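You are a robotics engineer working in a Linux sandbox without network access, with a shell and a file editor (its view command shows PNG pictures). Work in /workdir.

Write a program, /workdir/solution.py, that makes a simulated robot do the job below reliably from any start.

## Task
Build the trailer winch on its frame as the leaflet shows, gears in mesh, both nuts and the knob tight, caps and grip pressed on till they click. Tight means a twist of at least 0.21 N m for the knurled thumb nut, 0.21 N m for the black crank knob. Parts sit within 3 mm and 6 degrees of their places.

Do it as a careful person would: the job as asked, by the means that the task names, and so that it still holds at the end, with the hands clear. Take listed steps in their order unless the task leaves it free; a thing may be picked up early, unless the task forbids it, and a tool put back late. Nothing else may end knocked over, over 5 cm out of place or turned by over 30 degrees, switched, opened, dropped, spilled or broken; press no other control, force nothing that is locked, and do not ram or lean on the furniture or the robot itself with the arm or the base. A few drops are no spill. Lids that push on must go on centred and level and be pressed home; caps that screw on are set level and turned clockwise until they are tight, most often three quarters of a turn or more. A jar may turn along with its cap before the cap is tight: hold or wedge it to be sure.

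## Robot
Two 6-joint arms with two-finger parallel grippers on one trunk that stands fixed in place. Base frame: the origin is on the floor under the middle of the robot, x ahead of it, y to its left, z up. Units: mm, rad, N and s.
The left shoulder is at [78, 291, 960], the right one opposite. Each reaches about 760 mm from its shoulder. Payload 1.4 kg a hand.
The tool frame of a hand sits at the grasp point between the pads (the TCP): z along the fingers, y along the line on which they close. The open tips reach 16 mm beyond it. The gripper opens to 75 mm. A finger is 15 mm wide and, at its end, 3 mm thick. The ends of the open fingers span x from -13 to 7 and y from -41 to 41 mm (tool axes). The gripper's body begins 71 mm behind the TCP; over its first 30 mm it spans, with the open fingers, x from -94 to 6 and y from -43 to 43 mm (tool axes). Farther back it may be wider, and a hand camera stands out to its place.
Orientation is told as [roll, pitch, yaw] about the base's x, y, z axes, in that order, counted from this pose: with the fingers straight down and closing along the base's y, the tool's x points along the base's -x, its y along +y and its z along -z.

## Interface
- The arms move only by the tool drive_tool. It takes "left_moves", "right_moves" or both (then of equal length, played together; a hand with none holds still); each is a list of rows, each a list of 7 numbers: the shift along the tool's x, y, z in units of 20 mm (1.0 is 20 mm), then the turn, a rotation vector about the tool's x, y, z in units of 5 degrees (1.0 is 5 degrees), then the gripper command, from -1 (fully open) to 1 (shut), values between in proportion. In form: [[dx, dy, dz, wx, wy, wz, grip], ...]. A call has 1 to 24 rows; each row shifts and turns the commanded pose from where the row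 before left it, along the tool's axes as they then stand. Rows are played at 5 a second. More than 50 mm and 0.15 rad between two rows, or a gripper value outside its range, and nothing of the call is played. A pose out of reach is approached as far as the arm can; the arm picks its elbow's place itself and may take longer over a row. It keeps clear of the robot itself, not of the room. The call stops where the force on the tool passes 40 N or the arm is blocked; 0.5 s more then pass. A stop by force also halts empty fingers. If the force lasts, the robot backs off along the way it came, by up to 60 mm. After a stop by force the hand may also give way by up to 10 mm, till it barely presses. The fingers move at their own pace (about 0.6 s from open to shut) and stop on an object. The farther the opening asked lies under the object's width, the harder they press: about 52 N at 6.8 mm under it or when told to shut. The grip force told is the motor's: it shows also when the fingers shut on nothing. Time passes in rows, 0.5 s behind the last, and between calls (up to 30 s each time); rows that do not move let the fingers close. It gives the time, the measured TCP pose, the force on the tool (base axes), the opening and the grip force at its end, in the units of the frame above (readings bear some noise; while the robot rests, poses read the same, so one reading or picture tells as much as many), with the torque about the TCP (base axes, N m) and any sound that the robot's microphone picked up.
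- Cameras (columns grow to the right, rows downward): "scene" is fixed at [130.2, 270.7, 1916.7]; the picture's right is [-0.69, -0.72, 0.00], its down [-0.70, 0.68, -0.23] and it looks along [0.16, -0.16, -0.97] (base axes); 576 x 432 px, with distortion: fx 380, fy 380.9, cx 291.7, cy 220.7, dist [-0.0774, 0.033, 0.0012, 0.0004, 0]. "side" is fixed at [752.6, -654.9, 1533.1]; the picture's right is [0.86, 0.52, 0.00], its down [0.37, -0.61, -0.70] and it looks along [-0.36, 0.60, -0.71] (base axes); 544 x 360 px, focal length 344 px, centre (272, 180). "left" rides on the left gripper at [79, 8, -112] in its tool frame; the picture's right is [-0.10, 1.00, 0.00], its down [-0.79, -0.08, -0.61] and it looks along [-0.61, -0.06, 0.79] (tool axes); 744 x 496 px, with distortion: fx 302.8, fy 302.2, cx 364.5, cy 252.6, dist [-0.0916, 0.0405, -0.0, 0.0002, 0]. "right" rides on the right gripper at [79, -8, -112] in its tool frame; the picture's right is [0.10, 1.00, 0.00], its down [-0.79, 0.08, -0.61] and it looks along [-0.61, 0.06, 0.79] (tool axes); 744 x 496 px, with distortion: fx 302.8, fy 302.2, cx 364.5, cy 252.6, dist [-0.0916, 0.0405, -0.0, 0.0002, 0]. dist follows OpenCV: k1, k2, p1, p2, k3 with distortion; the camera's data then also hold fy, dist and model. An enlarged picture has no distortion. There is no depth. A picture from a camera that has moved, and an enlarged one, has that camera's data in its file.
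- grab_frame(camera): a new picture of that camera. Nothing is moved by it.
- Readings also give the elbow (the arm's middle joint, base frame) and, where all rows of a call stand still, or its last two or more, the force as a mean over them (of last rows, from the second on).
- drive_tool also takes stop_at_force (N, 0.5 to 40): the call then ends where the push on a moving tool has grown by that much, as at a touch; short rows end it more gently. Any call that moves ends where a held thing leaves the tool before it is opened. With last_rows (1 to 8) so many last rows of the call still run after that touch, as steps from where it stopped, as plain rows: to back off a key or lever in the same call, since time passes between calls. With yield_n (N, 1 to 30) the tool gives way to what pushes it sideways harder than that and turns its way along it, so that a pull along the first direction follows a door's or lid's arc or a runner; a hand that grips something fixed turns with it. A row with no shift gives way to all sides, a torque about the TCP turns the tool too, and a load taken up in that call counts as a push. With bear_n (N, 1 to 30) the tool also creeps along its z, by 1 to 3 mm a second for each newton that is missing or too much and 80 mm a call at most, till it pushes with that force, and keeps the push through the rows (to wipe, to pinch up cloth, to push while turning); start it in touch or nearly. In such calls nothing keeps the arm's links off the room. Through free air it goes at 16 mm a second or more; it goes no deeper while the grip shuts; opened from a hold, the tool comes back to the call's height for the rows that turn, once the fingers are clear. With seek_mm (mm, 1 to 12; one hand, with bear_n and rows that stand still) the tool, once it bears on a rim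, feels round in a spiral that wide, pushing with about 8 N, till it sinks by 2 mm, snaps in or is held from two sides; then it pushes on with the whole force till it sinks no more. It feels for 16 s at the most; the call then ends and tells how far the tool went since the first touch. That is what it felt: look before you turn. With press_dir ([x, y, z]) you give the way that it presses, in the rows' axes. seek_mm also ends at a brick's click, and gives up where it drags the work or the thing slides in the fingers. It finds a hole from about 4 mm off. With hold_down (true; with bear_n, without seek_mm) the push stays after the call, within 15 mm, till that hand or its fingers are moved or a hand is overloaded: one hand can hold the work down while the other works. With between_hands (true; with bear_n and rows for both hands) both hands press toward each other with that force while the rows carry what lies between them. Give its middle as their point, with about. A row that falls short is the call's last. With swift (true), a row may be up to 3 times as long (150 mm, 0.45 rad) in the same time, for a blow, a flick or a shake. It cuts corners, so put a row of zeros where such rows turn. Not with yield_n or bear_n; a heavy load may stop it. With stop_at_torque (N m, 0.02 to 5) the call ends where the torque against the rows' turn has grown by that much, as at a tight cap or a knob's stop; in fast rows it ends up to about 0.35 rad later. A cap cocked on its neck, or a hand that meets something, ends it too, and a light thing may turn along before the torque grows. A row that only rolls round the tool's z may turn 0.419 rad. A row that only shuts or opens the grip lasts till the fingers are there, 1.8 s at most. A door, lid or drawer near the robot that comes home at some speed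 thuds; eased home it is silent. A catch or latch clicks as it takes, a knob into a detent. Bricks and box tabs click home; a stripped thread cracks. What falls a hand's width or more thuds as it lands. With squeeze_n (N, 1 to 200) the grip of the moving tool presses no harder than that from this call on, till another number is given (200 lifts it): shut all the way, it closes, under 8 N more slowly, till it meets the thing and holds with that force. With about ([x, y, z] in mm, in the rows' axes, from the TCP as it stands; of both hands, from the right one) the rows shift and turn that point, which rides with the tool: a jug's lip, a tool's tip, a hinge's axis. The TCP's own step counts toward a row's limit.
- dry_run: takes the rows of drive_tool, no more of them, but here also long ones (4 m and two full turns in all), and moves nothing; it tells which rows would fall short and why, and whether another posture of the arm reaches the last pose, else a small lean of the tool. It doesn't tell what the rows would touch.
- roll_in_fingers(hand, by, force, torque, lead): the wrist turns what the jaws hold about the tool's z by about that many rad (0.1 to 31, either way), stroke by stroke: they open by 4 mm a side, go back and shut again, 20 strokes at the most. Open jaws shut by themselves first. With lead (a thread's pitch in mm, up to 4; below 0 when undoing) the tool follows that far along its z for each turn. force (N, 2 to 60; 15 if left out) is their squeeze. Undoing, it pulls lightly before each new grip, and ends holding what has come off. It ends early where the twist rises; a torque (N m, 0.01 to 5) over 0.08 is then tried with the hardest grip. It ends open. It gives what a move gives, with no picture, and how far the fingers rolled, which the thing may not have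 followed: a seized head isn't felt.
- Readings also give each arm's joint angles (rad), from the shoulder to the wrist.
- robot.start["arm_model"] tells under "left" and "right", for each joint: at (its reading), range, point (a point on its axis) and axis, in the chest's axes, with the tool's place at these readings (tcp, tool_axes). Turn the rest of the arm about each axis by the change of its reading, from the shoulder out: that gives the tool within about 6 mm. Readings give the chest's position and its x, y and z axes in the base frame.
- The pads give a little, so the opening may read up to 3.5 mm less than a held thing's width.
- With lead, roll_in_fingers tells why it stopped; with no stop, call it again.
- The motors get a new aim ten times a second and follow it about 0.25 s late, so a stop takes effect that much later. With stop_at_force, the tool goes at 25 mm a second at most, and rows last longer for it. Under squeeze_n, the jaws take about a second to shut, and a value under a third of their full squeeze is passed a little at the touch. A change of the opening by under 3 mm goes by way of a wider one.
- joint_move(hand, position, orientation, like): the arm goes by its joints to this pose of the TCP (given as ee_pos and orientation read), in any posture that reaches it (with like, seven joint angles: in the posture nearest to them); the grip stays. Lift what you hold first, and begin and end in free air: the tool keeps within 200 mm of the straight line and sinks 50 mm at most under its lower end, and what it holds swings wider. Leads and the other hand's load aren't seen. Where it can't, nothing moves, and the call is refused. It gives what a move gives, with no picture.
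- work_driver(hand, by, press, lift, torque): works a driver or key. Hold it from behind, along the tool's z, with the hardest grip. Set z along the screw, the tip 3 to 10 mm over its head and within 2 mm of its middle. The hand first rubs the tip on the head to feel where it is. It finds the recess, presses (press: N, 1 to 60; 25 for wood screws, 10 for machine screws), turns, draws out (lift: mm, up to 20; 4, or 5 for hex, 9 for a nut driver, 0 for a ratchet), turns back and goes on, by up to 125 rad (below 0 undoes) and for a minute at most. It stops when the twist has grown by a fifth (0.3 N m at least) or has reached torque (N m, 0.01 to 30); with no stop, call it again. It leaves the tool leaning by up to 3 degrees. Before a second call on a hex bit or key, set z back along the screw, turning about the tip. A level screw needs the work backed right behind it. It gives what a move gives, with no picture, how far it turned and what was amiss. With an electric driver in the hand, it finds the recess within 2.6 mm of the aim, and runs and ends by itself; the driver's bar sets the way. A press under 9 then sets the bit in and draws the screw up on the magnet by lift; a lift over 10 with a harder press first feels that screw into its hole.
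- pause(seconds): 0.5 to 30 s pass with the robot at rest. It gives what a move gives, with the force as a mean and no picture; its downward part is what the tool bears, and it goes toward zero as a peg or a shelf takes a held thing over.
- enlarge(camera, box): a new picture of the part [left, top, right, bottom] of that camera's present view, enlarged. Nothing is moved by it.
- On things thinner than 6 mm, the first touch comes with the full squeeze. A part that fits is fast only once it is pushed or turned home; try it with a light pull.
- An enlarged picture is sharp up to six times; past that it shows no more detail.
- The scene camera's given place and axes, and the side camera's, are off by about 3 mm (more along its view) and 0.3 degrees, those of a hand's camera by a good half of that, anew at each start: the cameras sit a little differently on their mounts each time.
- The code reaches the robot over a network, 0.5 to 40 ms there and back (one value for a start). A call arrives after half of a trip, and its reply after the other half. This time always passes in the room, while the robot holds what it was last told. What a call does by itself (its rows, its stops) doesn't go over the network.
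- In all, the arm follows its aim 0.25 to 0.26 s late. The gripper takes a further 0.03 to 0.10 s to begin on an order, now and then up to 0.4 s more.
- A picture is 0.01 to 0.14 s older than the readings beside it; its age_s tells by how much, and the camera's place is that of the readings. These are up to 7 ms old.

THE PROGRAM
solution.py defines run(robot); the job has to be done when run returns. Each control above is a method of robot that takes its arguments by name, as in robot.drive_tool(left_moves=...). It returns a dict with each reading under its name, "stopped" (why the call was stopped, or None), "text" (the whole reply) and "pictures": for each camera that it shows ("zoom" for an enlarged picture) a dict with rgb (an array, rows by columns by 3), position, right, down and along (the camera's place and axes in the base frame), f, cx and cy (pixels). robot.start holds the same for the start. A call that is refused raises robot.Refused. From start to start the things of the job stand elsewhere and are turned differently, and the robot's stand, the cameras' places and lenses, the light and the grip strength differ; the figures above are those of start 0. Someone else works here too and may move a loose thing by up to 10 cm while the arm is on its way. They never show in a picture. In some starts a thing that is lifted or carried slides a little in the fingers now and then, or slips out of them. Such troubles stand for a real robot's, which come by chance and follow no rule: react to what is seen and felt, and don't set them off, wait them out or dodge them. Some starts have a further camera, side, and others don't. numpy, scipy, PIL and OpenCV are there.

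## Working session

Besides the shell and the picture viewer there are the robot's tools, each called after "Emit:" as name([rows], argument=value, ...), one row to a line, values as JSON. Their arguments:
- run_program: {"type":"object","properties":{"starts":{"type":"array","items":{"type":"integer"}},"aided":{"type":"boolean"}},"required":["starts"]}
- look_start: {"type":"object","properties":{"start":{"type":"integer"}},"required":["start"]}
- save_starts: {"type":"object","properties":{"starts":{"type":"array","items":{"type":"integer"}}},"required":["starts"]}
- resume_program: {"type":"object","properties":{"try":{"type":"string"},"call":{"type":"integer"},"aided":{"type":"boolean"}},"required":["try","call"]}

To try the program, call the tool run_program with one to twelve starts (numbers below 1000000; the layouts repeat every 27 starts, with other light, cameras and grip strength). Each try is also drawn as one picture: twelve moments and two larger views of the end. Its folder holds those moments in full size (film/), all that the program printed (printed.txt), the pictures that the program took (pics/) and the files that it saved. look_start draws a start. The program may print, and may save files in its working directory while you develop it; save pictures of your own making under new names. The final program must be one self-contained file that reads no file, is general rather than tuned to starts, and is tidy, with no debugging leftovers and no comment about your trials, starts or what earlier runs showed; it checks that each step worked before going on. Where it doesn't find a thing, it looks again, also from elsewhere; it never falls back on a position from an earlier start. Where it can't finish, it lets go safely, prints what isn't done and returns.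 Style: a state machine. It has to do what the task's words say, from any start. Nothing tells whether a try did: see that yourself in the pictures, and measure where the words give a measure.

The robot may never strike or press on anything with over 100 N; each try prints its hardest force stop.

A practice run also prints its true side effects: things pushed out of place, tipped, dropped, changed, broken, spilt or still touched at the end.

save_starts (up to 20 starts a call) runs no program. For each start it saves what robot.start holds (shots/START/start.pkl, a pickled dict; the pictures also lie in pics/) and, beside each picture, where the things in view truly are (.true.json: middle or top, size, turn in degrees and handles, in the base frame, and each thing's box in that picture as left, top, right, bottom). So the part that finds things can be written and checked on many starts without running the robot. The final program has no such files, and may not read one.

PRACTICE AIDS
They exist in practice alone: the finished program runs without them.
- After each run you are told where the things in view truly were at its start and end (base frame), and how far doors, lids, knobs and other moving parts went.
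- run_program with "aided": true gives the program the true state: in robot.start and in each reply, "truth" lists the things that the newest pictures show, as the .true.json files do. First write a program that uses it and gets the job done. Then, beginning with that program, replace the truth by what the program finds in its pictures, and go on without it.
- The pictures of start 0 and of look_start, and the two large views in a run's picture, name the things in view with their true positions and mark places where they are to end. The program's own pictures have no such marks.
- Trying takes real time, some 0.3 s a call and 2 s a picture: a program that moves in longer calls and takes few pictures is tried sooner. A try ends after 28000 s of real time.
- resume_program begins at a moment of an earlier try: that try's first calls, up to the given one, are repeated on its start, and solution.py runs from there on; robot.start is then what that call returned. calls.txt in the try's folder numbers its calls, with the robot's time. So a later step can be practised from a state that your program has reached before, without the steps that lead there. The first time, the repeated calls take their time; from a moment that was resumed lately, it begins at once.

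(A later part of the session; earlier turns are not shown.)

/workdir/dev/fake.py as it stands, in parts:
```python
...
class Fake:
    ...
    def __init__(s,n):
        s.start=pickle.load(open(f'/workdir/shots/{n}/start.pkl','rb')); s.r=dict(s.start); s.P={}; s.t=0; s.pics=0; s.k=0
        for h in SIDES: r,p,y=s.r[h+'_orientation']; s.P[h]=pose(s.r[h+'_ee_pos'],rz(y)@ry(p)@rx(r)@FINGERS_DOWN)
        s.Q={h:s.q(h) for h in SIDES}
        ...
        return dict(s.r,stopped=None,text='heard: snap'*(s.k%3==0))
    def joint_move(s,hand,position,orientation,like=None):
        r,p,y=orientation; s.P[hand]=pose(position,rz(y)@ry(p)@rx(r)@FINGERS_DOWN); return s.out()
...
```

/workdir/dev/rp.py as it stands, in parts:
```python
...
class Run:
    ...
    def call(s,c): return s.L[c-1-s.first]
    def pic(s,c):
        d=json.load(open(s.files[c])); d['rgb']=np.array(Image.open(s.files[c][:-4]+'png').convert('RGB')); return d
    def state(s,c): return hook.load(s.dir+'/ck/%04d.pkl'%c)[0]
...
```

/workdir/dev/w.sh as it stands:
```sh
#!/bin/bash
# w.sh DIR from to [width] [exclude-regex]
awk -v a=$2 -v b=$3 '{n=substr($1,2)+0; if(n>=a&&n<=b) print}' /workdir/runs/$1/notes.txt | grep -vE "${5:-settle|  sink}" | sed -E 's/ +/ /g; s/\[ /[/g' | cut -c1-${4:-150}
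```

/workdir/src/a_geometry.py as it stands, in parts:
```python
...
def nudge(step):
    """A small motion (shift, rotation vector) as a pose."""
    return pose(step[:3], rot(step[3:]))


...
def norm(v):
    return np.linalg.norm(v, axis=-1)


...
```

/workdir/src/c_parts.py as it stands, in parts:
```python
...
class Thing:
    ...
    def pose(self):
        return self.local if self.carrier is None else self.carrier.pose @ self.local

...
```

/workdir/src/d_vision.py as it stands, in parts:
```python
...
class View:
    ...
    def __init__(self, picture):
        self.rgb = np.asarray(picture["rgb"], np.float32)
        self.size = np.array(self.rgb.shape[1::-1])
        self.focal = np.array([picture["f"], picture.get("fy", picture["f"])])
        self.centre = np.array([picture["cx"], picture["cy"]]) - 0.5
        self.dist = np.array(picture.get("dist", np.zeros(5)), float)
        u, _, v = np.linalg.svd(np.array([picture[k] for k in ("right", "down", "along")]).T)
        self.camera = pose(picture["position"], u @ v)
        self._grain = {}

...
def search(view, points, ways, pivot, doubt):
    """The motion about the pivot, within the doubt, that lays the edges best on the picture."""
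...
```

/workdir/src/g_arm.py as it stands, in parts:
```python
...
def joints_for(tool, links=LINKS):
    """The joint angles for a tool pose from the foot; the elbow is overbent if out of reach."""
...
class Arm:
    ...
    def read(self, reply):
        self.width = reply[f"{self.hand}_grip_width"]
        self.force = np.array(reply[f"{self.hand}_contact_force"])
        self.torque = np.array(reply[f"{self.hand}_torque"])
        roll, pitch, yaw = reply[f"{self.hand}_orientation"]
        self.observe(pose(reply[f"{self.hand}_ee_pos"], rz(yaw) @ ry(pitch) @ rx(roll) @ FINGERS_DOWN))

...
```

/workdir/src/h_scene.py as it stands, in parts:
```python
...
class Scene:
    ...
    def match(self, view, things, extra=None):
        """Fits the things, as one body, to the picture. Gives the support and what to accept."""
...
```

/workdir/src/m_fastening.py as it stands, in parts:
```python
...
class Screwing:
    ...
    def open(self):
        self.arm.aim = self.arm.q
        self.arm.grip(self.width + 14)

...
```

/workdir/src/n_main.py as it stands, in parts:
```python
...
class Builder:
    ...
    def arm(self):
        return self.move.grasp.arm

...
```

View /workdir/view/r23b.png

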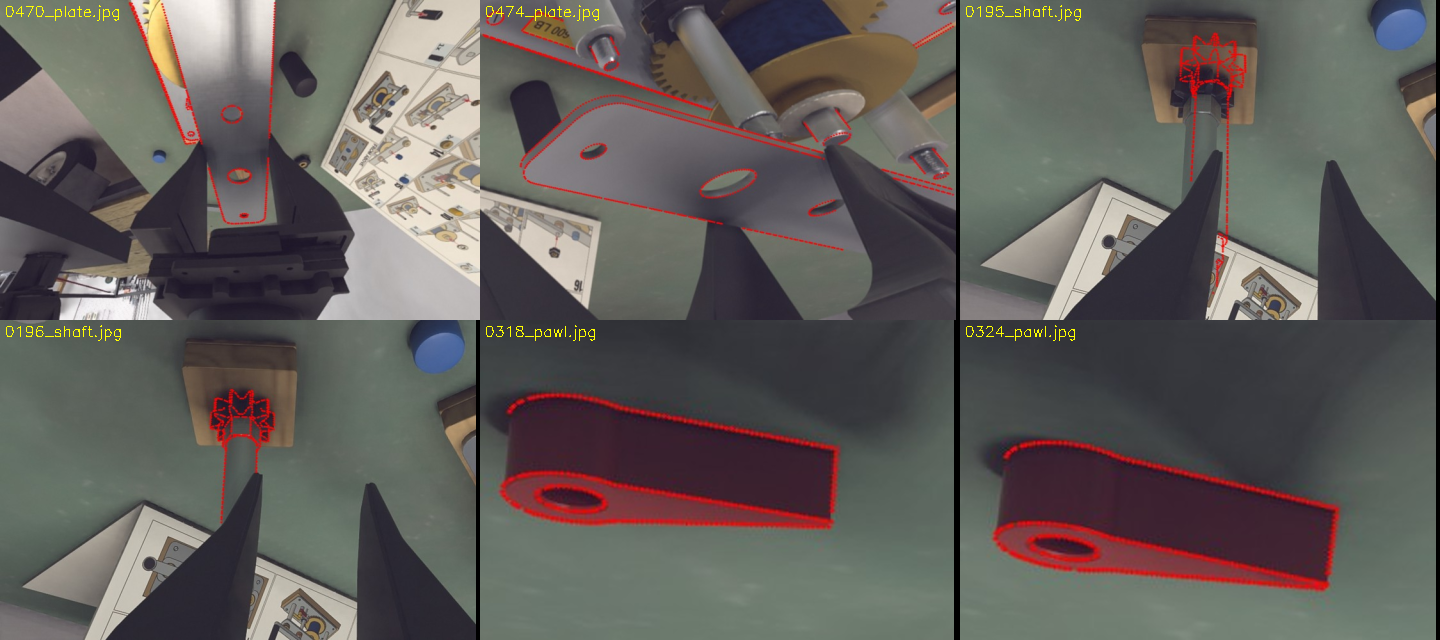

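```bash
cd /workdir; dev/w.sh 023_start4 15 40 110 "find|route|TRUTH" | head -42; cat > dev/q2.py <<'E'
from rp import *
r=Run(sys.argv[1]); h=sys.argv[2]
for c in range(int(sys.argv[3]),int(sys.argv[4])+1):
    n,k,o=r.call(c)
    if h+'_ee_pos' in o: print(c,n,[(a[0],len(b)) for a,b in k.items() if 'moves' in a],o[h+'_ee_pos'],o[h+'_contact_force'],o[h+'_torque'],o[h+'_joint angles'],o[h+'_grip_width'])
E
cd dev; python3 q2.py 023_start4 right 316 322; python3 q2.py 023_start1 left 465 473;  python3 q2.py 023_start1 right 465 473; cat ../src/f_tracker.py
```

```text
[17 8] missing []
[17 8] CHECKPOINT calibrate washer
[22 40] fingers right 0.6223917167951419 [-1.34 3.23 -3.55 0. 0. 0. ]
[23 40] fit ['frame', 'plate'] 1768 sup 0.44 odd 4.0 [17.93 29.29 -6.23 -4.88 0.63 2.99] 
[23 40] fit ['frame'] 795 sup 0.50 odd 1.9 [1.44 -0.5 1.56 -0.66 0.15 0.05] 
[23 40] fit ['drum'] 275 sup 0.11 odd 0.4 [0.33 -0.61 0.6 0.26 0.11 -0.03] 
[23 40] fit ['crank'] 161 sup 0.55 odd 0.8 [0.8 -0.23 1.39 -0.19 0.06 -0.13] 
[23 40] fit ['block'] 100 sup 0.56 odd 0.7 [-0.44 0.09 2.1 -0.55 -0.32 -0.13] 
[23 40] fit ['plate'] 58 sup 0.52 odd 0.1 [0.43 0.16 -0.08 -0.09 -0.01 -0.03] 
[23 40] fit ['stand'] 69 sup 0.47 odd 0.3 [-0.29 -0.55 0.19 -0.2 -0.23 0.09] 
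[23 40] fit ['ring'] 70 sup 0.23 odd 0.7 [1.11 0.4 1.6 -0.13 0.65 -0.3 ] 
[23 40] fit ['tube'] 67 sup 0.53 odd 1.2 [0.37 0.16 1.62 -0.28 0.6 0.07] 
[23 40] fit ['cheek'] 54 sup 0.00 odd 0.1 [0.45 0.03 0.37 -0.04 0.03 -0.01] 
[23 40] fit ['blue cap'] 38 sup 0.68 odd 0.1 [-0.42 -0.06 1.37 -0.23 -0.27 -0.01] 
[23 40] fit ['washer'] 34 sup 0.60 odd 1.1 [1.01 0.81 2.49 -0.18 0.19 0. ] 
[23 40] fit ['bush'] 33 sup 0.51 odd 0.4 [0.82 0.32 2.45 0.45 0.25 0.13] 
[23 40] fit ['washer'] 32 sup 0.60 odd 0.4 [0.67 0.37 2.91 -0.23 0.33 0.12] 
[26 44] fit ['frame', 'plate'] 1417 sup 0.47 odd 7.1 [-5.47 -0.15 -0.07 0.28 -0.6 0.11] 
[26 44] fit ['frame'] 648 sup 0.57 odd 5.0 [-2.15 0.26 0.34 -0.02 -0.08 0.21] 
[26 44] fit ['drum'] 409 sup 0.28 odd 2.9 [-1.61 -0.66 0.56 0.56 -0.49 0.08] 
[26 44] fit ['knob'] 106 sup 0.62 odd 0.8 [-0.45 -0.3 -2.79 -0.51 0.09 -0.19] 
[26 44] fit ['block'] 77 sup 0.51 odd 1.7 [-0.32 -0.83 0.65 -0.33 0.04 0.07] 
[26 44] fit ['nut'] 70 sup 0.52 odd 1.4 [-0.76 0.05 -4.01 -1.02 -1.45 -0.15] 
[26 44] fit ['tube'] 41 sup 0.41 odd 0.4 [-0.52 0.06 0.75 -0.31 -0.25 -0.07] 
[26 44] fit ['blue cap'] 38 sup 0.66 odd 0.2 [-0.11 -0.19 0.71 -0.25 -0.01 0.01] 
[29 49] fit ['frame', 'plate'] 1457 sup 0.45 odd 4.2 [0.79 -5.31 0.34 0.52 0.02 0.43] 
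[29 49] fit ['frame'] 465 sup 0.51 odd 3.4 [0.74 -2.11 0.33 0.01 0.01 0.22] 
[29 49] fit ['drum'] 131 sup 0.09 odd 1.6 [-0.57 -0.75 -0.21 0.09 -0.03 0.12] 
[29 49] fit ['nut'] 96 sup 0.60 odd 0.2 [0.51 0.1 -0.29 -0.44 0.24 0.07] 
[29 49] fit ['knob'] 91 sup 0.50 odd 0.7 [0.52 0.01 0.05 -0.01 0.37 0.01] 
[29 49] fit ['block'] 76 sup 0.56 odd 0.9 [0.16 -0.49 1.14 -0.35 0.17 0.11] 
[29 49] fit ['tube'] 75 sup 0.40 odd 1.1 [-0.14 -0.41 1.13 -0.57 0.3 0.04] 
[29 49] fit ['tube'] 74 sup 0.47 odd 0.4 [-0.23 -0.24 0.66 -0.24 -0.04 0.02] 
[29 49] fit ['crank'] 73 sup 0.48 odd 0.5 [-0.36 -0.17 1.14 0.03 -0.23 0.04] 
[29 49] fit ['pawl'] 60 sup 0.63 odd 0.6 [-0.84 -0.35 2.76 -0.45 -0.04 0.13] 
[29 49] fit ['cheek'] 57 sup 0.44 odd 0.3 [0.2 -0.58 0.25 -0.21 0.16 0.08] 
[29 49] fit ['plate'] 57 sup 0.40 odd 0.3 [-0.02 0.54 0.34 0.04 -0.06 0.02] 
[29 49] fit ['ring'] 55 sup 0.31 odd 0.3 [-0.24 0.3 4.61 -0.03 -0.26 0.18] 
[29 49] fit ['stand'] 46 sup 0.40 odd 0.8 [0.68 0.18 1.09 0.2 0.42 -0.03] 
[33 57] fingers left 0.6366353344377875 [-1.17 -0.84 -0.82 0. -0. -0. ]
[34 57] fit ['frame', 'plate'] 1831 sup 0.46 odd 1.3 [-7.41 -15.13 -0.03 2.94 -0.47 0.59] 
[34 57] fit ['frame'] 844 sup 0.55 odd 0.5 [-0.37 0.31 1.14 -0.19 0.07 0.05] 
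316 drive_tool [('r', 17)] [703.3, -208.4, 805.0] [-6.8, -0.8, 0.9] [-0.07, 0.0, -0.01] [0.017, 1.319, 0.0, 0.611, 0.497, 0.918, -0.637] 61.8
317 pause [] [702.8, -208.4, 804.1] [-6.2, 0.5, 0.7] [0.0, -0.06, -0.04] [0.017, 1.318, 0.0, 0.614, 0.497, 0.918, -0.637] 61.8
319 drive_tool [('r', 6)] [725.2, -210.3, 823.2] [-35.9, -0.9, 12.7] [-0.18, -0.19, -0.18] [0.009, 1.36, 0.0, 0.515, 0.454, 0.89, -0.658] 61.9
320 pause [] [722.9, -208.8, 807.6] [4.9, -1.6, -0.8] [0.05, -0.07, 0.05] [0.005, 1.386, 0.0, 0.522, 0.429, 0.864, -0.661] 61.9
321 pause [] [719.9, -208.9, 809.8] [4.4, -0.9, -0.7] [0.06, 0.09, 0.04] [0.005, 1.379, 0.0, 0.52, 0.456, 0.864, -0.661] 61.9
322 pause [] [719.9, -208.9, 809.8] [5.0, -0.7, -0.3] [0.04, 0.03, 0.04] [0.005, 1.379, 0.0, 0.52, 0.456, 0.864, -0.661] 61.9
465 drive_tool [('r', 5)] [453.4, 295.0, 789.6] [0.3, 0.0, -3.5] [0.02, -0.07, 0.01] [0.049, 0.616, 0.0, 1.787, 0.653, 1.403, -1.344] 47.7
466 drive_tool [('l', 19)] [485.4, -11.0, 907.1] [-5.2, 3.5, -4.7] [-0.2, -0.22, -0.03] [0.649, 1.103, 0.0, 0.422, 1.388, 1.419, -0.911] 47.7
467 drive_tool [('r', 2)] [490.5, -14.8, 910.6] [-2.7, 1.8, -4.8] [-0.23, -0.23, -0.05] [0.649, 1.115, 0.0, 0.389, 1.381, 1.419, -0.911] 47.7
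468 pause [] [490.6, -14.8, 910.6] [-2.1, 2.0, -4.4] [-0.22, -0.24, -0.01] [0.649, 1.115, 0.0, 0.387, 1.381, 1.419, -0.911] 47.7
469 pause [] [490.6, -14.8, 910.6] [-2.3, 2.0, -5.1] [-0.19, -0.27, -0.02] [0.649, 1.115, 0.0, 0.387, 1.381, 1.419, -0.911] 47.7
471 drive_tool [('l', 8)] [481.9, -5.2, 892.2] [4.8, -3.6, 3.8] [-0.05, 0.15, 0.01] [0.644, 0.997, 0.0, 0.686, 1.23, 1.417, -0.911] 47.7
472 pause [] [483.7, -6.5, 895.0] [3.9, -4.3, 6.4] [-0.09, 0.16, 0.0] [0.644, 0.993, 0.0, 0.681, 1.227, 1.417, -0.911] 47.7
473 pause [] [483.6, -6.4, 895.0] [5.0, -2.8, 5.2] [-0.1, 0.16, 0.01] [0.644, 0.993, 0.0, 0.682, 1.227, 1.417, -0.911] 47.7
465 drive_tool [('r', 5)] [476.0, -240.0, 936.7] [2.4, 1.0, 0.2] [0.04, -0.01, -0.01] [0.134, 0.522, 0.0, 1.323, 1.047, 1.55, 0.01] 27.3
466 drive_tool [('l', 19)] [475.8, -240.0, 936.8] [2.2, 0.1, 0.3] [0.03, -0.03, -0.07] [0.134, 0.52, 0.0, 1.325, 1.047, 1.55, 0.01] 27.3
467 drive_tool [('r', 2)] [474.8, -239.4, 934.9] [1.9, 0.1, 0.5] [0.02, 0.03, 0.0] [0.134, 0.522, 0.0, 1.33, 1.045, 1.55, 0.012] 75.1
468 pause [] [474.7, -239.5, 934.9] [1.6, 0.9, 1.1] [0.0, 0.01, 0.01] [0.134, 0.522, 0.0, 1.33, 1.045, 1.55, 0.012] 75.1
469 pause [] [474.7, -239.5, 934.9] [1.8, -0.2, 0.2] [0.0, 0.05, 0.02] [0.134, 0.52, 0.0, 1.33, 1.045, 1.55, 0.012] 75.1
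471 drive_tool [('l', 8)] [474.6, -239.5, 934.8] [1.1, 0.1, 0.4] [0.0, 0.04, -0.01] [0.134, 0.52, 0.0, 1.332, 1.045, 1.55, 0.012] 75.1
472 pause [] [474.6, -239.5, 934.8] [1.4, 0.0, 0.3] [0.03, 0.01, 0.03] [0.134, 0.52, 0.0, 1.332, 1.045, 1.55, 0.012] 75.1
473 pause [] [474.5, -239.5, 934.7] [0.6, 0.3, 0.6] [0.0, 0.02, -0.01] [0.134, 0.52, 0.0, 1.332, 1.045, 1.55, 0.012] 75.1
from e_survey import *


# ----------------------------------------------------------------- tracker

class Tracker:
    """One Kalman filter over the arms' errors, the cameras' mounts and the things' poses.

    Each of these has a pose, a carrier that it rides on, slopes() and correct(step).
    """

    def __init__(self):
        self.slots = {}
        self.doubt = np.zeros((0, 0))

    def enter(self, node, doubt):
        """Starts on something new, or afresh on something known."""
        if node not in self.slots:
            self.slots[node] = np.arange(len(doubt)) + len(self.doubt)
            self.doubt = block_diag(self.doubt, doubt)
        self.fade(self.slots[node], 0.0, doubt)

    def fade(self, slot, kept, doubt):
        self.doubt[slot] *= kept
        self.doubt[:, slot] *= kept
        self.doubt[np.ix_(slot, slot)] += doubt

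    def loosen(self, node, doubt):
        self.fade(self.slots[node], 1.0, doubt)

    def slopes(self, node, seen_from, pivot):
        """How the node moves against the other one with each unknown, in the pivot's axes."""
        out = np.zeros((6, len(self.doubt)))
        for link, sign in ((node, 1), (seen_from, -1)):
            while link is not None:
                out[:, self.slots[link]] += sign * link.slopes()
                link = link.carrier
        return adjoint(inv(pivot)) @ out

    def expect(self, slopes):
        return slopes @ self.doubt @ slopes.T

    def accept(self, slopes, step, before, after):
        """Takes in that a quantity is off by that step, its doubt falling from before to after."""
        gain = np.linalg.solve(before, slopes @ self.doubt).T
        self.doubt = self.doubt - gain @ (before - after) @ gain.T
        self.doubt = (self.doubt + self.doubt.T) / 2
        change = gain @ step
        for node, slot in self.slots.items():
            node.correct(change[slot])

    def measure(self, slopes, surprise, noise):
        before = self.expect(slopes) + noise / 2
        gain = before @ np.linalg.inv(before + noise / 2)
        self.accept(slopes, gain @ surprise, before, before - gain @ before)

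    def hand_over(self, thing, carrier, place=None):
        """From now on the thing rides on that carrier, where it is or at a new place."""
        place = thing.pose if place is None else place
        change = np.eye(len(self.doubt))
        change[self.slots[thing]] = self.slopes(thing, carrier, place)
        self.doubt = change @ self.doubt @ change.T
        thing.local = place if carrier is None else inv(carrier.pose) @ place
        thing.carrier = carrier
```

```bash
cd /workdir/dev; cat > q3.py <<'E'
from rp import *
np.set_printoptions(precision=3)
r=Run(sys.argv[1]); h=sys.argv[2]; c0=int(sys.argv[3]); b=r.state(c0); arm=b.scene.arms[h=='right']; P=arm.command
for c in range(c0+1,int(sys.argv[4])+1):
    n,k,o=r.call(c)
    rows=k.get(h+'_moves',[]) if n=='drive_tool' else []
    for i,row in enumerate(rows):
        P=P@nudge(np.array(row[:6])*np.repeat([20,5*DEG],3))
        if i>=len(rows)-9: print('   ',joints_for(inv(arm.foot)@P),P[:3,3].round())
    if h+'_ee_pos' in o: arm.read(o); print(c,n,o['time_s'],arm.q,o[h+'_ee_pos'],o[h+'_contact_force'],'true',arm.at.round())
E
python3 q3.py 023_start1 left 464 469; python3 q3.py 023_start4 right 315 321
```

```text
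465 drive_tool 717.4 [-0.05   0.615  1.789  0.65  -0.166  1.343] [453.4, 295.0, 789.6] [0.3, 0.0, -3.5] true [453. 294. 789.]
    [-0.344  0.706  1.055  1.241 -0.152  1.135] [497. 159. 929.]
    [-0.41   0.764  0.956  1.273 -0.15   1.087] [496. 125. 929.]
    [-0.477  0.823  0.858  1.304 -0.148  1.039] [492.  91. 928.]
    [-0.543  0.881  0.759  1.336 -0.146  0.991] [485.  58. 927.]
    [-0.61   0.939  0.66   1.367 -0.145  0.943] [474.  25. 924.]
    [-0.643  0.968  0.611  1.383 -0.144  0.919] [467.   9. 923.]
    [-0.643  1.003  0.563  1.396 -0.144  0.919] [470.   6. 919.]
    [-0.643  1.043  0.505  1.414 -0.144  0.919] [474.   4. 914.]
    [-0.643  1.043  0.505  1.414 -0.144  0.919] [474.   4. 914.]
466 drive_tool 721.7 [-0.649  1.103  0.421  1.388 -0.151  0.911] [485.4, -11.0, 907.1] [-5.2, 3.5, -4.7] true [488.  -3. 902.]
467 drive_tool 722.9 [-0.649  1.115  0.387  1.382 -0.15   0.91 ] [490.5, -14.8, 910.6] [-2.7, 1.8, -4.8] true [493.  -7. 905.]
468 pause 723.9 [-0.649  1.117  0.383  1.384 -0.15   0.91 ] [490.6, -14.8, 910.6] [-2.1, 2.0, -4.4] true [493.  -7. 905.]
469 pause 724.9 [-0.649  1.117  0.383  1.384 -0.15   0.91 ] [490.6, -14.8, 910.6] [-2.3, 2.0, -5.1] true [493.  -7. 905.]
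    [ 0.208  0.718  1.238  0.349  0.606 -0.492] [ 614. -104.  945.]
    [ 0.172  0.833  1.115  0.382  0.616 -0.519] [ 638. -120.  923.]
    [ 0.137  0.947  0.991  0.415  0.626 -0.547] [ 659. -138.  899.]
    [ 0.102  1.062  0.868  0.448  0.636 -0.575] [ 676. -157.  873.]
    [ 0.067  1.177  0.745  0.481  0.647 -0.602] [ 690. -177.  845.]
    [ 0.049  1.23   0.692  0.492  0.652 -0.616] [ 695. -188.  831.]
    [ 0.032  1.292  0.621  0.514  0.657 -0.63 ] [ 700. -199.  816.]
    [ 0.014  1.349  0.56   0.53   0.662 -0.644] [ 704. -209.  802.]
    [ 0.014  1.349  0.56   0.53   0.662 -0.644] [ 704. -209.  802.]
316 drive_tool 471.5 [ 0.018  1.317  0.615  0.494  0.652 -0.636] [703.3, -208.4, 805.0] [-6.8, -0.8, 0.9] true [ 709. -200.  789.]
317 pause 472.6 [ 0.018  1.319  0.613  0.498  0.653 -0.637] [702.8, -208.4, 804.1] [-6.2, 0.5, 0.7] true [ 708. -200.  788.]
    [ 0.017  1.381  0.529  0.531  0.652 -0.638] [ 705. -209.  793.]
    [ 0.017  1.407  0.494  0.54   0.652 -0.642] [ 707. -209.  788.]
    [ 0.017  1.436  0.452  0.552  0.651 -0.646] [ 708. -209.  783.]
    [ 0.013  1.461  0.421  0.559  0.651 -0.646] [ 709. -212.  778.]
    [ 0.01   1.49   0.379  0.572  0.651 -0.647] [ 711. -214.  774.]
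    [ 0.01   1.49   0.379  0.572  0.651 -0.647] [ 711. -214.  774.]
319 drive_tool 474.6 [ 0.009  1.357  0.519  0.451  0.681 -0.657] [725.2, -210.3, 823.2] [-35.9, -0.9, 12.7] true [ 731. -201.  806.]
320 pause 475.2 [ 0.006  1.385  0.525  0.427  0.707 -0.661] [722.9, -208.8, 807.6] [4.9, -1.6, -0.8] true [ 729. -200.  790.]
321 pause 476.2 [ 0.005  1.383  0.512  0.461  0.707 -0.662] [719.9, -208.9, 809.8] [4.4, -0.9, -0.7] true [ 726. -200.  793.]
```

```bash
cd /workdir/dev; cat > q4.py <<'E'
from rp import *
np.set_printoptions(precision=1)
D=[]
for d in sorted(glob.glob('/workdir/runs/%s_start*'%sys.argv[1])):
    r=Run(d.split('/')[-1]); b=r.state(0)
    for arm in b.scene.arms:
        h=arm.hand; P=arm.command; ok=True; low=9
        for c,(n,k,o) in enumerate(r.L,1):
            rows=k.get(h+'_moves',[]) if n=='drive_tool' else []
            if rows: low=9
            for row in rows:
                P=P@nudge(np.array(row[:6])*np.repeat([20,5*DEG],3)); low=min(low,joints_for(inv(arm.foot)@P)[2])
            if h+'_ee_pos' not in o: continue
            ro,pi,ya=o[h+'_orientation']; M=pose(o[h+'_ee_pos'],rz(ya)@ry(pi)@rx(ro)@FINGERS_DOWN)
            if o['stopped']: P=M; ok=False
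            if n=='joint_move' and k['hand']==h: ro,pi,ya=k['orientation']; P=pose(k['position'],rz(ya)@ry(pi)@rx(ro)@FINGERS_DOWN); ok=True
            if rows and ok:
                q,qc=joints_for(inv(arm.foot)@M),joints_for(inv(arm.foot)@P)
                D.append((int(d.split('start')[1]),c,qc[2],low,norm(M[:3,3]-P[:3,3]),norm(o[h+'_contact_force']),*(q-qc)[1:4]*1e3))
D=np.array(D)
for a,b in zip([.2,.4,.45,.5,.55,.6,.65,.7,.8,.9,1.1,1.4],[.4,.45,.5,.55,.6,.65,.7,.8,.9,1.1,1.4,3]):
    m=(D[:,2]>=a)&(D[:,2]<b)
    if m.any(): print(a,m.sum(),'err',np.percentile(D[m,4],[50,90,100]),'F',np.percentile(D[m,5],[50,90,100]),'dq',np.median(D[m,6:],0),D[m,6:].std(0))
np.set_printoptions(precision=2)
print(D[(D[:,4]>14)&(D[:,3]<0.9)][:24])
E
python3 q4.py 023
```

```text
0.2 38 err [ 4.9 12.6 51.7] F [ 2.5 10.1 38.1] dq [ 8.  -9.   3.6] [37.6 63.7 35.6]
0.4 39 err [ 7.2 17.7 26.1] F [4.2 7.3 9.1] dq [ -0.9  23.2 -31.3] [31.  52.4 43.2]
0.45 35 err [ 7.1 27.9 29.9] F [ 3.6  7.3 20.1] dq [-14.2  21.7 -25.6] [21.6 30.4 45.6]
0.5 54 err [ 6.8 29.1 39. ] F [4.9 8.  9.8] dq [ 3.8 -0.5 -9.7] [29.4 44.  34.6]
0.55 99 err [ 4.8 13.  50.6] F [4.2 6.4 8.9] dq [ -6.6  13.9 -10. ] [20.3 29.6 17.7]
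0.6 129 err [ 4.5 11.3 35.6] F [3.6 6.9 8.2] dq [-4.9 10.3 -4. ] [14.7 17.6 13.7]
0.65 100 err [ 6.1 23.1 51.1] F [ 3.6  6.5 12.7] dq [-5.1 14.2 -5.3] [17.9 20.6 42.9]
0.7 463 err [  4.4  18.8 146.1] F [ 3.1  6.3 13.5] dq [0.7 0.3 1.4] [22.4 22.  47.9]
0.8 403 err [ 5.3 17.8 40.6] F [2.7 5.4 9.9] dq [ 0.8  2.8 -0.2] [16.7 16.9 11. ]
0.9 857 err [ 5.7 12.4 96.2] F [ 2.2  4.8 15.9] dq [1.8 1.9 0.7] [16.4 12.9 17.2]
1.1 977 err [  5.2  11.1 128.2] F [ 2.   4.2 22.8] dq [ 1.3  2.5 -0.1] [16.2 11.4 14.2]
1.4 1292 err [ 4.9  9.8 65. ] F [ 1.5  3.2 14.3] dq [ 1.  -0.4  3.6] [14.9 11.5 13.2]
[[  0.    92.     1.81   0.65  21.42   4.25  22.12   5.93  51.3 ]
 [  0.   521.     0.63   0.63  20.74   2.2   34.52  -5.61   5.11]
 [  0.   681.     0.8    0.8   16.07   1.73  30.29   2.47  -6.18]
 [  0.   207.     0.88   0.86  15.04   2.9   16.86   3.73  21.29]
 [  0.   266.     0.89   0.89  19.42   2.12  28.9    5.64   0.28]
 [  0.   354.     0.89   0.89  29.03   3.47 -26.62 -30.14  -9.52]
 [  1.    95.     0.82   0.73  21.41   5.65  55.56 -21.87  23.74]
 [  1.    98.     0.85   0.85  24.56   9.24  55.39  -8.75  12.79]
 [  1.   102.     0.87   0.85  18.91   5.45  41.87  -6.92  15.97]
 [  1.   103.     0.87   0.85  19.12   3.29  38.73  -1.    13.62]
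 [  1.   104.     0.88   0.86  16.7    3.65  32.14   2.41   8.68]
 [  1.   105.     0.88   0.86  21.59   5.39  30.43  24.02  -6.08]
 [  1.   128.     0.85   0.85  26.53   2.48  31.97  13.47   3.74]
 [  1.   292.     1.07   0.82  15.21   2.27  -6.76 -37.94  30.56]
 [  1.   466.     0.5    0.5   19.82   7.83  60.06 -84.31 -25.94]
 [  1.   476.     0.78   0.76  19.01   4.62   8.49 -76.81  32.94]
 [  1.   477.     0.79   0.77  20.88   5.6    2.43 -70.19  22.58]
 [  1.   478.     0.79   0.77  23.94   6.7    2.7  -81.71  27.22]
 [  1.   479.     0.8    0.78  25.52   5.18 -10.47 -62.81  15.32]
 [  1.   480.     0.8    0.78  29.92   7.02 -18.23 -62.05   6.74]
 [  1.   481.     0.81   0.79  33.72   8.54 -16.5  -76.59   9.59]
 [  1.   482.     0.81   0.79  33.2    5.92 -13.6  -84.57  21.02]
 [  1.   483.     0.81   0.79  32.53   5.76 -13.13 -84.74  26.37]
 [  1.   484.     0.81   0.79  31.53   7.13 -21.78 -67.35  18.64]]
```

```bash
cd /workdir/dev; cat > q5.py <<'E'
from rp import *
np.set_printoptions(precision=1)
r=Run(sys.argv[1]); last=None
for f in sorted(glob.glob(r.dir+'/ck/*.pkl')):
    c=int(f[-8:-4]); a=r.state(c).scene.arms[sys.argv[2]=='right']; e=a.errors
    v=np.r_[e[OFFSETS]/DEG,e[BENDING]*1e3,e[FOOT][:3],e[FOOT][3:]/DEG,e[LENGTHS]]
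    if last is None or abs(v-last).max()>float(sys.argv[3]): print(c,v[:6],v[6:10],v[10:15],v[15:],'q',a.q); last=v
E
python3 q5.py 023_start4 right 0.8 | head -20; cd ..; for s in 0 1 3 4 6 9 14 18 19 25; do echo -n "$s: "; grep "fit \[" runs/023_start$s/notes.txt | grep -v wide | sed -E "s/.*fit \['([a-z ]*)'.*sup ([0-9.-]*) odd ([0-9.]*).*/\2 \3/" | awk '$1>0.25{n++; if($2>20)a++; if($2>50)b++} END{print n,a,b}'; done
```

```text
0 [-0.  -0.6  0.  -0.1  0.  -0. ] [ 1.1  0.   8.  10. ] [-0.  -0.  -0.3  0.   0. ] [-0. -0.  0.] q [-0.5  0.1  1.6  1.4 -0.  -0.5]
40 [-0.1 -0.5  0.3  5.1 -1.2 -2.6] [ 1.2 -0.2  7.6 10.3] [23.1 15.  -9.7 -0.  -1.2] [-0.6 -0.8  0.1] q [ 0.2  0.6  1.3  0.9  0.3 -0.7]
74 [ 0.  -0.4  0.5  4.6 -1.1 -2.5] [ 1.1  0.6  9.2 11.5] [23.1 14.  -8.5 -0.1 -1.3] [-0.5 -0.4  0. ] q [ 1.1  0.2  2.  -0.2 -0.4  0.3]
112 [ 0.  -0.3  0.7  4.3 -1.  -2.4] [ 1.1  0.7  9.  10.3] [22.7 13.1 -7.  -0.1 -1.4] [-0.5 -0.6  0.1] q [ 0.6  0.4  1.8  0.   0.7 -0.4]
146 [ 0.  -0.3  0.7  4.2 -1.  -2.4] [ 1.1  0.8  8.9 11.1] [22.7 13.  -6.7 -0.1 -1.4] [-0.5 -0.5  0.1] q [ 0.6  0.4  1.8  0.   0.7 -0.4]
245 [ 0.  -0.3  1.   4.1 -1.  -2.4] [ 1.1  0.4  7.5 10.6] [22.8 13.  -5.8 -0.1 -1.4] [-0.5 -0.6  0.5] q [ 0.4  0.9  0.9  0.6  0.2 -0.2]
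270 [ 0.1 -0.   0.3  4.3 -1.1 -2.5] [ 1.2  0.7  9.5 10. ] [22.7 12.9 -7.  -0.1 -1.3] [-0.6 -1.5 -0.1] q [ 0.9  1.   0.6  0.9 -0.3  0.5]
273 [ 0.1  0.1  0.   4.6 -1.1 -2.5] [ 1.2  0.2 10.7  9.9] [22.5 12.8 -8.5 -0.1 -1.3] [-0.6 -1.7 -0.5] q [ 0.9  1.   0.6  1.  -0.3  0.5]
312 [ 0.1  0.3  0.   4.5 -1.2 -2.4] [ 1.2  0.1 10.8 11.4] [22.6 12.4 -7.1 -0.  -1.4] [-1.2 -1.7 -0.3] q [ 0.5 -0.3  2.3  0.1  0.5 -0.3]
337 [ 0.   0.4  0.1  4.3 -1.1 -2.4] [ 1.   0.1 10.9 11.1] [21.9 13.5 -5.3 -0.2 -1.4] [-2.2 -2.  -0.6] q [ 0.   1.3  0.7  0.3  0.7 -0.7]
382 [-0.1  0.5  0.   4.2 -1.1 -2.5] [ 0.9  0.  11.4 10.6] [20.9 14.2 -4.4 -0.2 -1.3] [-2.5 -2.  -0.8] q [ 0.   1.4  0.6  0.3  0.7 -0.7]
468 [-0.2  0.7 -0.1  4.1 -1.1 -2.5] [ 0.8  0.  11.8  9.6] [19.6 15.  -3.1 -0.3 -1.2] [-3.1 -2.  -1.2] q [ 0.   1.3  0.6  0.2  0.7 -0.7]
553 [-0.3  0.9 -0.1  4.  -1.1 -2.5] [ 0.8 -0.1 12.1  9.3] [18.9 15.6 -2.1 -0.3 -1.2] [-3.4 -2.1 -1.5] q [ 0.   1.3  0.6  0.3  0.8 -0.7]
0: 392 20 
1: 490 38 1
3: 375 28 2
4: 167 10 1
6: 140 4 
9: 371 30 3
14: 424 30 
18: 330 23 2
19: 189 7 
25: 383 36 4
```

```bash
cd /workdir; dev/w.sh 023_start4 216 246 120 "find|route|settle|sink|wide" | awk '{k=$1; c[k]++; if(c[k]<=2||/TRUTH/) print}' | head -30; cd dev;  python3 q2.py 023_start4 right 186 197; python3 - <<'E'
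from rp import *
r=Run('023_start4')
for c in (191,195,196): print(c,{k:v for k,v in r.pic(c).items() if k in('age_s','position')})
for c in (17,150,186,191,195): print(c,[(g['name'][:6],g['centre']) for g in r.call(c)[2].get('truth',[]) if 'shaft' in g['name'] or 'block' in g['name']])
for c in (17,186): sc=r.state(c).scene; print([(t.kind,t.at.round(1)) for t in sc.all('block','shaft','frame','pawl','knob')])
E
```

```text
[220 312] missing []
[220 312] CHECKPOINT choose shaft
[221 312] vantage right moves 0.93
[226 327] fit ['shaft'] 677 sup 0.03 odd 7.1 [-0.67 -1.91 0.86 0.54 -3.62 1.65] 
[226 327] fit ['shaft'] 686 sup 0.07 odd 21.6 [-3.44 0.87 1.05 -0.35 3.22 -0.72] 
[226 327] TRUTH shaft err [15.92 15.42 4.65] yaw 11.9 [606.0, -44.0, 809.0] [744.0, 874.0] lean 0.2
[230 336] fit ['shaft'] 806 sup 0.31 odd 20.3 [2.2 -1.97 -0.23 0.43 -7.62 9.19] 
[230 336] TRUTH shaft err [15.35 15.13 4.57] yaw 0.0 [606.0, -44.0, 809.0] [744.0, 874.0] lean 0.1
[234 341] fit ['shaft'] 710 sup 0.03 odd 15.0 [2.04 -0.5 0. 0.1 0.3 0.3 ] 
[234 341] TRUTH shaft err [15.35 15.13 4.57] yaw 0.0 [606.0, -44.0, 809.0] [744.0, 874.0] lean 0.1
[235 341] fit ['shaft'] 706 sup -0.02 odd 1.7 [-0.61 -0.22 -0.27 -0.02 -0.11 -0.1 ] 
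[235 341] fit ['shaft'] 744 sup 0.32 odd 3.3 [0.01 -0.97 -0.8 0.25 -0.13 0.04] 
[235 341] TRUTH shaft err [5.83 11.12 1.07] yaw -0.4 [606.0, -44.0, 809.0] [744.0, 874.0] lean 0.3
[241 354] take err [0.15 0.93 1.35]
[242 356] width 13.2 of 14 [-0.17 1.36 2.05]
[245 359] fit ['shaft'] 661 sup 0.31 odd 12.6 [0.15 -2.57 -1.41 0.92 -0.22 -0.56] 
[245 359] TRUTH shaft err [5.88 10.32 2. ] yaw -0.3 [605.0, -43.0, 832.0] [767.0, 897.0] lean 0.9
189 drive_tool [('r', 13)] [588.3, -70.1, 878.0] [5.1, 0.5, -0.3] [0.01, 0.01, 0.01] [0.244, 1.08, 0.0, 0.726, 0.941, 0.754, -1.061] 75.0
190 pause [] [588.2, -70.1, 878.0] [4.3, 1.5, 0.0] [0.0, 0.01, -0.01] [0.244, 1.08, 0.0, 0.726, 0.941, 0.754, -1.061] 75.0
192 drive_tool [('r', 10)] [578.1, -50.0, 896.3] [-13.0, -5.1, -3.5] [0.04, 0.0, 0.07] [0.398, 1.117, 0.0, 0.485, 1.077, 1.285, -0.419] 31.8
193 pause [] [563.5, -56.3, 871.1] [-26.8, -11.5, -8.4] [0.02, 0.02, 0.06] [0.398, 1.115, 0.0, 0.572, 1.075, 1.285, -0.419] 31.8
194 pause [] [563.5, -56.1, 871.3] [-25.9, -10.6, -8.8] [0.03, -0.02, 0.03] [0.398, 1.115, 0.0, 0.571, 1.075, 1.285, -0.419] 31.8
197 drive_tool [('r', 7)] [555.7, -59.3, 857.5] [6.7, 1.8, 1.6] [-0.03, 0.05, 0.0] [0.398, 1.141, 0.0, 0.565, 1.103, 1.29, -0.408] 31.8
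191 {'position': [582.9, -206.8, 888.9], 'age_s': 0.03}
195 {'position': [498.2, -158.3, 936.3], 'age_s': 0.037}
196 {'position': [498.2, -158.3, 936.3], 'age_s': 0.033}
17 [('pinion', [606.0, -44.0, 809.0])]
150 [('pinion', [606.0, -44.0, 809.0])]
186 [('pinion', [606.0, -44.0, 809.0])]
191 [('pinion', [606.0, -44.0, 809.0])]
195 [('pinion', [606.0, -44.0, 809.0])]
[('frame', array([473.3, 166.9, 764. ])), ('block', array([609.1, -36.2, 740. ])), ('knob', array([438.6, -64. , 740. ])), ('pawl', array([ 726. , -199.3,  740. ])), ('shaft', array([609.1, -36.2, 744. ]))]
[('frame', array([473.3, 167.3, 764.2])), ('block', array([609.7, -36.5, 740. ])), ('knob', array([438.4, -64.2, 740. ])), ('pawl', array([ 726.7, -200.3,  740. ])), ('shaft', array([609.7, -36.5, 744. ]))]
```

```bash
cd /workdir/dev; python3 q3.py 023_start4 right 186 198 | grep -v "^    " ; python3 q3.py 023_start4 right 191 192;  python3 q3.py 023_start4 right 220 236 | grep -B2 -v "^    "; python3 - <<'E'
from rp import *
r=Run('023_start4'); print(r.call(192)[2]['text'][-900:])
E
```

```text
189 drive_tool 280.8 [ 0.245  1.081  0.724  0.942  0.816 -1.062] [588.3, -70.1, 878.0] [5.1, 0.5, -0.3] true [595. -65. 867.]
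190 pause 281.8 [ 0.245  1.08   0.726  0.941  0.816 -1.062] [588.2, -70.1, 878.0] [4.3, 1.5, 0.0] true [595. -65. 867.]
192 drive_tool 288.0 [ 0.398  1.114  0.492  1.072  0.286 -0.417] [578.1, -50.0, 896.3] [-13.0, -5.1, -3.5] true [584. -50. 886.]
193 pause 289.0 [ 0.398  1.115  0.572  1.075  0.286 -0.418] [563.5, -56.3, 871.1] [-26.8, -11.5, -8.4] true [569. -56. 862.]
194 pause 290.1 [ 0.398  1.116  0.569  1.076  0.286 -0.418] [563.5, -56.1, 871.3] [-25.9, -10.6, -8.8] true [569. -56. 862.]
197 drive_tool 291.6 [ 0.399  1.145  0.558  1.109  0.28  -0.409] [555.7, -59.3, 857.5] [6.7, 1.8, 1.6] true [562. -60. 850.]
198 drive_tool 292.6 [ 0.399  1.152  0.561  1.1    0.28  -0.409] [556.5, -59.1, 853.2] [6.8, 2.7, 0.7] true [562. -59. 845.]
    [ 0.29   1.111  0.615  0.992  0.674 -0.891] [589. -62. 882.]
    [ 0.315  1.12   0.556  1.018  0.585 -0.785] [590. -58. 888.]
    [ 0.34   1.129  0.496  1.043  0.496 -0.679] [591. -54. 896.]
    [ 0.352  1.127  0.478  1.049  0.452 -0.625] [591. -52. 901.]
    [ 0.365  1.137  0.437  1.069  0.407 -0.573] [591. -50. 905.]
    [ 0.377  1.134  0.422  1.073  0.363 -0.519] [591. -48. 910.]
    [ 0.39   1.146  0.378  1.094  0.319 -0.466] [591. -46. 914.]
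    [ 0.403  1.151  0.348  1.107  0.274 -0.413] [590. -44. 919.]
    [ 0.403  1.151  0.348  1.107  0.274 -0.413] [590. -44. 919.]
192 drive_tool 288.0 [ 0.398  1.114  0.492  1.072  0.286 -0.417] [578.1, -50.0, 896.3] [-13.0, -5.1, -3.5] true [584. -50. 886.]
    [-0.1    0.905  0.984  0.84   0.864 -0.886] [ 605. -250.  902.]
    [-0.038  0.942  0.953  0.816  0.902 -0.925] [ 610. -212.  897.]
222 drive_tool 323.5 [-0.041  0.922  0.974  0.817  0.894 -0.915] [606.5, -214.7, 899.9] [-7.0, 1.7, -0.8] true [ 612. -204.  889.]
--
    [ 0.179  1.073  0.846  0.731  1.034 -1.062] [604. -76. 880.]
    [ 0.179  1.073  0.846  0.731  1.034 -1.062] [604. -76. 880.]
223 drive_tool 325.1 [ 0.175  1.062  0.848  0.733  1.022 -1.057] [605.2, -80.1, 883.7] [-2.9, 0.1, -0.1] true [614. -73. 871.]
224 pause 326.1 [ 0.175  1.062  0.848  0.733  1.022 -1.057] [605.2, -80.0, 883.6] [-3.1, 0.0, 0.0] true [614. -73. 871.]
225 pause 327.1 [ 0.175  1.062  0.848  0.732  1.022 -1.057] [605.2, -79.9, 883.6] [-2.9, -0.2, 0.1] true [614. -73. 871.]
--
    [ 0.394  1.081  0.492  0.954  0.314 -0.398] [602. -37. 926.]
    [ 0.394  1.081  0.492  0.954  0.314 -0.398] [602. -37. 926.]
227 drive_tool 333.8 [ 0.39   1.061  0.518  0.938  0.325 -0.406] [602.5, -37.3, 930.6] [-6.4, -2.2, -1.7] true [609. -36. 916.]
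228 pause 334.9 [ 0.39   1.058  0.515  0.935  0.325 -0.406] [603.7, -36.6, 933.9] [-5.5, -2.7, -1.9] true [610. -36. 919.]
229 pause 335.9 [ 0.391  1.055  0.52   0.931  0.323 -0.405] [603.7, -36.5, 933.9] [-6.1, -2.5, -2.0] true [610. -36. 919.]
--
    [ 0.418  1.027  0.892  0.56   0.192 -0.194] [607. -31. 854.]
    [ 0.418  1.027  0.892  0.56   0.192 -0.194] [607. -31. 854.]
231 drive_tool 338.5 [ 0.415  1.036  0.864  0.571  0.199 -0.202] [611.2, -30.8, 858.1] [5.1, 1.9, 0.4] true [617. -31. 843.]
232 pause 339.6 [ 0.415  1.035  0.873  0.571  0.199 -0.202] [609.2, -31.5, 855.3] [3.6, 1.5, -0.2] true [615. -32. 840.]
233 pause 340.6 [ 0.415  1.035  0.875  0.57   0.199 -0.202] [609.1, -31.5, 855.2] [3.3, 0.5, 0.6] true [615. -32. 840.]
--
    [ 0.418  0.958  1.02   0.483  0.207 -0.188] [599. -32. 858.]
    [ 0.413  0.947  1.029  0.475  0.198 -0.193] [602. -36. 862.]
236 drive_tool 344.3 [ 0.413  0.952  1.036  0.47   0.198 -0.193] [600.2, -36.2, 856.6] [1.9, 0.3, -0.7] true [606. -37. 841.]
time_s: 288.0
left_ee_pos: [471.6, 191.6, 873.2]
left_orientation: [-0.012, 0.037, -1.068]
left_contact_force: [-0.7, -0.6, -1.3]
left_torque: [0.01, -0.06, 0.01]
left_grip_width: 39.8
left_grip_force: 0.2
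left_joint angles: [0.333, 0.827, 0.0, 1.091, 1.258, 1.587, -0.735]
left_elbow: [264.1, 228.4, 1136.7]
right_ee_pos: [578.1, -50.0, 896.3]
right_orientation: [0.058, -0.536, 0.867]
right_contact_force: [-13.0, -5.1, -3.5]
right_torque: [0.04, 0.0, 0.07]
right_grip_width: 31.8
right_grip_force: 0.1
right_joint angles: [0.398, 1.117, 0.0, 0.485, 1.077, 1.285, -0.419]
right_elbow: [296.6, -200.7, 1074.6]
right joints allow a turn about the tool's z of: [0.0, -1.571]
chest position: [-0.2, 0.0, 960.0]
chest axes: [[1.0, 0.0, 0.0], [0.0, 1.0, 0.0], [0.0, 0.0, 1.0]]
```

```bash
cd /workdir/dev; cat > q6.py <<'E'
from rp import *
import re
np.set_printoptions(precision=2)
D=[]
for d in sorted(glob.glob('/workdir/runs/%s_start*'%sys.argv[1])):
    r=Run(d.split('/')[-1]); seen=set(); st=None
    for l in open(d+'/notes.txt'):
        m=re.search('CHECKPOINT (\w+)',l)
        if m: st=m[1]; n=0
        m=re.match(r"\[(\d+) \d+\] +fit \['([a-z ]*)'\] \d+ sup ([\d.-]+) odd ([\d.]+) \[(.*)\]",l)
        if m and st=='fetch' and float(m[3])>0.25 and m[1] not in seen and n<2:
            seen.add(m[1]); c=int(m[1]); h=r.call(c)[1]['camera']; n+=1
            k=c
            while h+'_ee_pos' not in r.call(k)[2]: k-=1
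            j=r.call(k)[2][h+'_joint angles']; s=[float(x) for x in m[5].split()]
            D.append((int(d.split('start')[1]),c,h=='right',j[1],j[3],j[4],j[5]-1.571,j[6],j[1]+j[3]+j[4],float(m[4]),*s[:3]))
D=np.array(D)
for a,b in zip([.2,.5,.6,.7,.8,.9,1.1,1.4],[.5,.6,.7,.8,.9,1.1,1.4,3]):
    m=(D[:,4]>=a)&(D[:,4]<b)
    if m.any(): print(a,m.sum(),np.percentile(norm(D[m,-3:-1]),[50,90,100]))
print(D[norm(D[:,-3:-1])>3.5])
E
python3 q6.py 023 2>/dev/null
```

```text
0.2 5 [1.41 2.17 2.34]
0.5 22 [ 3.16  6.77 14.25]
0.6 22 [2.26 3.46 7.27]
0.7 28 [1.55 2.58 2.89]
0.8 30 [1.68 2.91 3.99]
0.9 32 [1.27 2.54 2.97]
1.1 33 [1.09 1.99 2.13]
1.4 152 [0.93 2.24 5.8 ]
[[  1.   120.     0.     1.2    0.88   0.41   0.03   0.02   2.48   8.3   -3.87   0.97  -0.2 ]
 [ 18.   118.     0.     1.28   0.65   0.88   0.04   0.1    2.81   6.9   -3.53   0.25  -0.89]
 [ 18.   887.     1.     0.6    1.82  -0.01   0.23   0.3    2.41  36.8   -3.53  -4.6   -5.26]
 [ 25.   327.     1.     0.4    2.41  -0.53   0.13   0.17   2.28   5.2    3.58   0.37  -0.53]
 [ 25.   926.     1.     1.18   0.58   1.25  -0.34  -1.38   3.01  11.3   -5.14  -1.24  -0.99]
 [  4.   196.     1.     1.11   0.57   1.07  -0.29  -0.42   2.76  10.1   -4.19  13.62   6.13]
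 [  4.   318.     1.     1.32   0.61   0.5   -0.65  -0.64   2.43  26.6   -7.1   -1.55   4.21]
 [  4.   324.     1.     1.38   0.52   0.46  -0.71  -0.66   2.35  10.8   -3.57   3.63   8.09]
 [  4.   412.     1.     1.39   0.51   0.41  -0.73  -0.66   2.31  27.9   -7.01  -1.08   4.37]
 [  4.   455.     1.     1.39   0.54   0.42  -0.72  -0.65   2.35  14.    -4.52  -0.2    3.88]
 [  4.   537.     1.     1.3    0.58   0.41  -0.73  -0.66   2.3    7.6   -3.72   0.31   2.64]
 [  4.   540.     1.     1.4    0.51   0.43  -0.73  -0.66   2.34  25.    -6.77   0.76   2.05]
 [  4.   580.     1.     1.36   0.55   0.45  -0.73  -0.66   2.36   8.9   -5.74   2.75   3.06]
 [  6.    42.     0.     0.18   2.43   0.6   -0.03  -0.82   3.21   6.5    0.81   3.64   2.8 ]
 [  9.   626.     1.     1.41   0.51   0.38  -0.21  -0.13   2.29  26.7   -3.77   0.67   1.25]]
```

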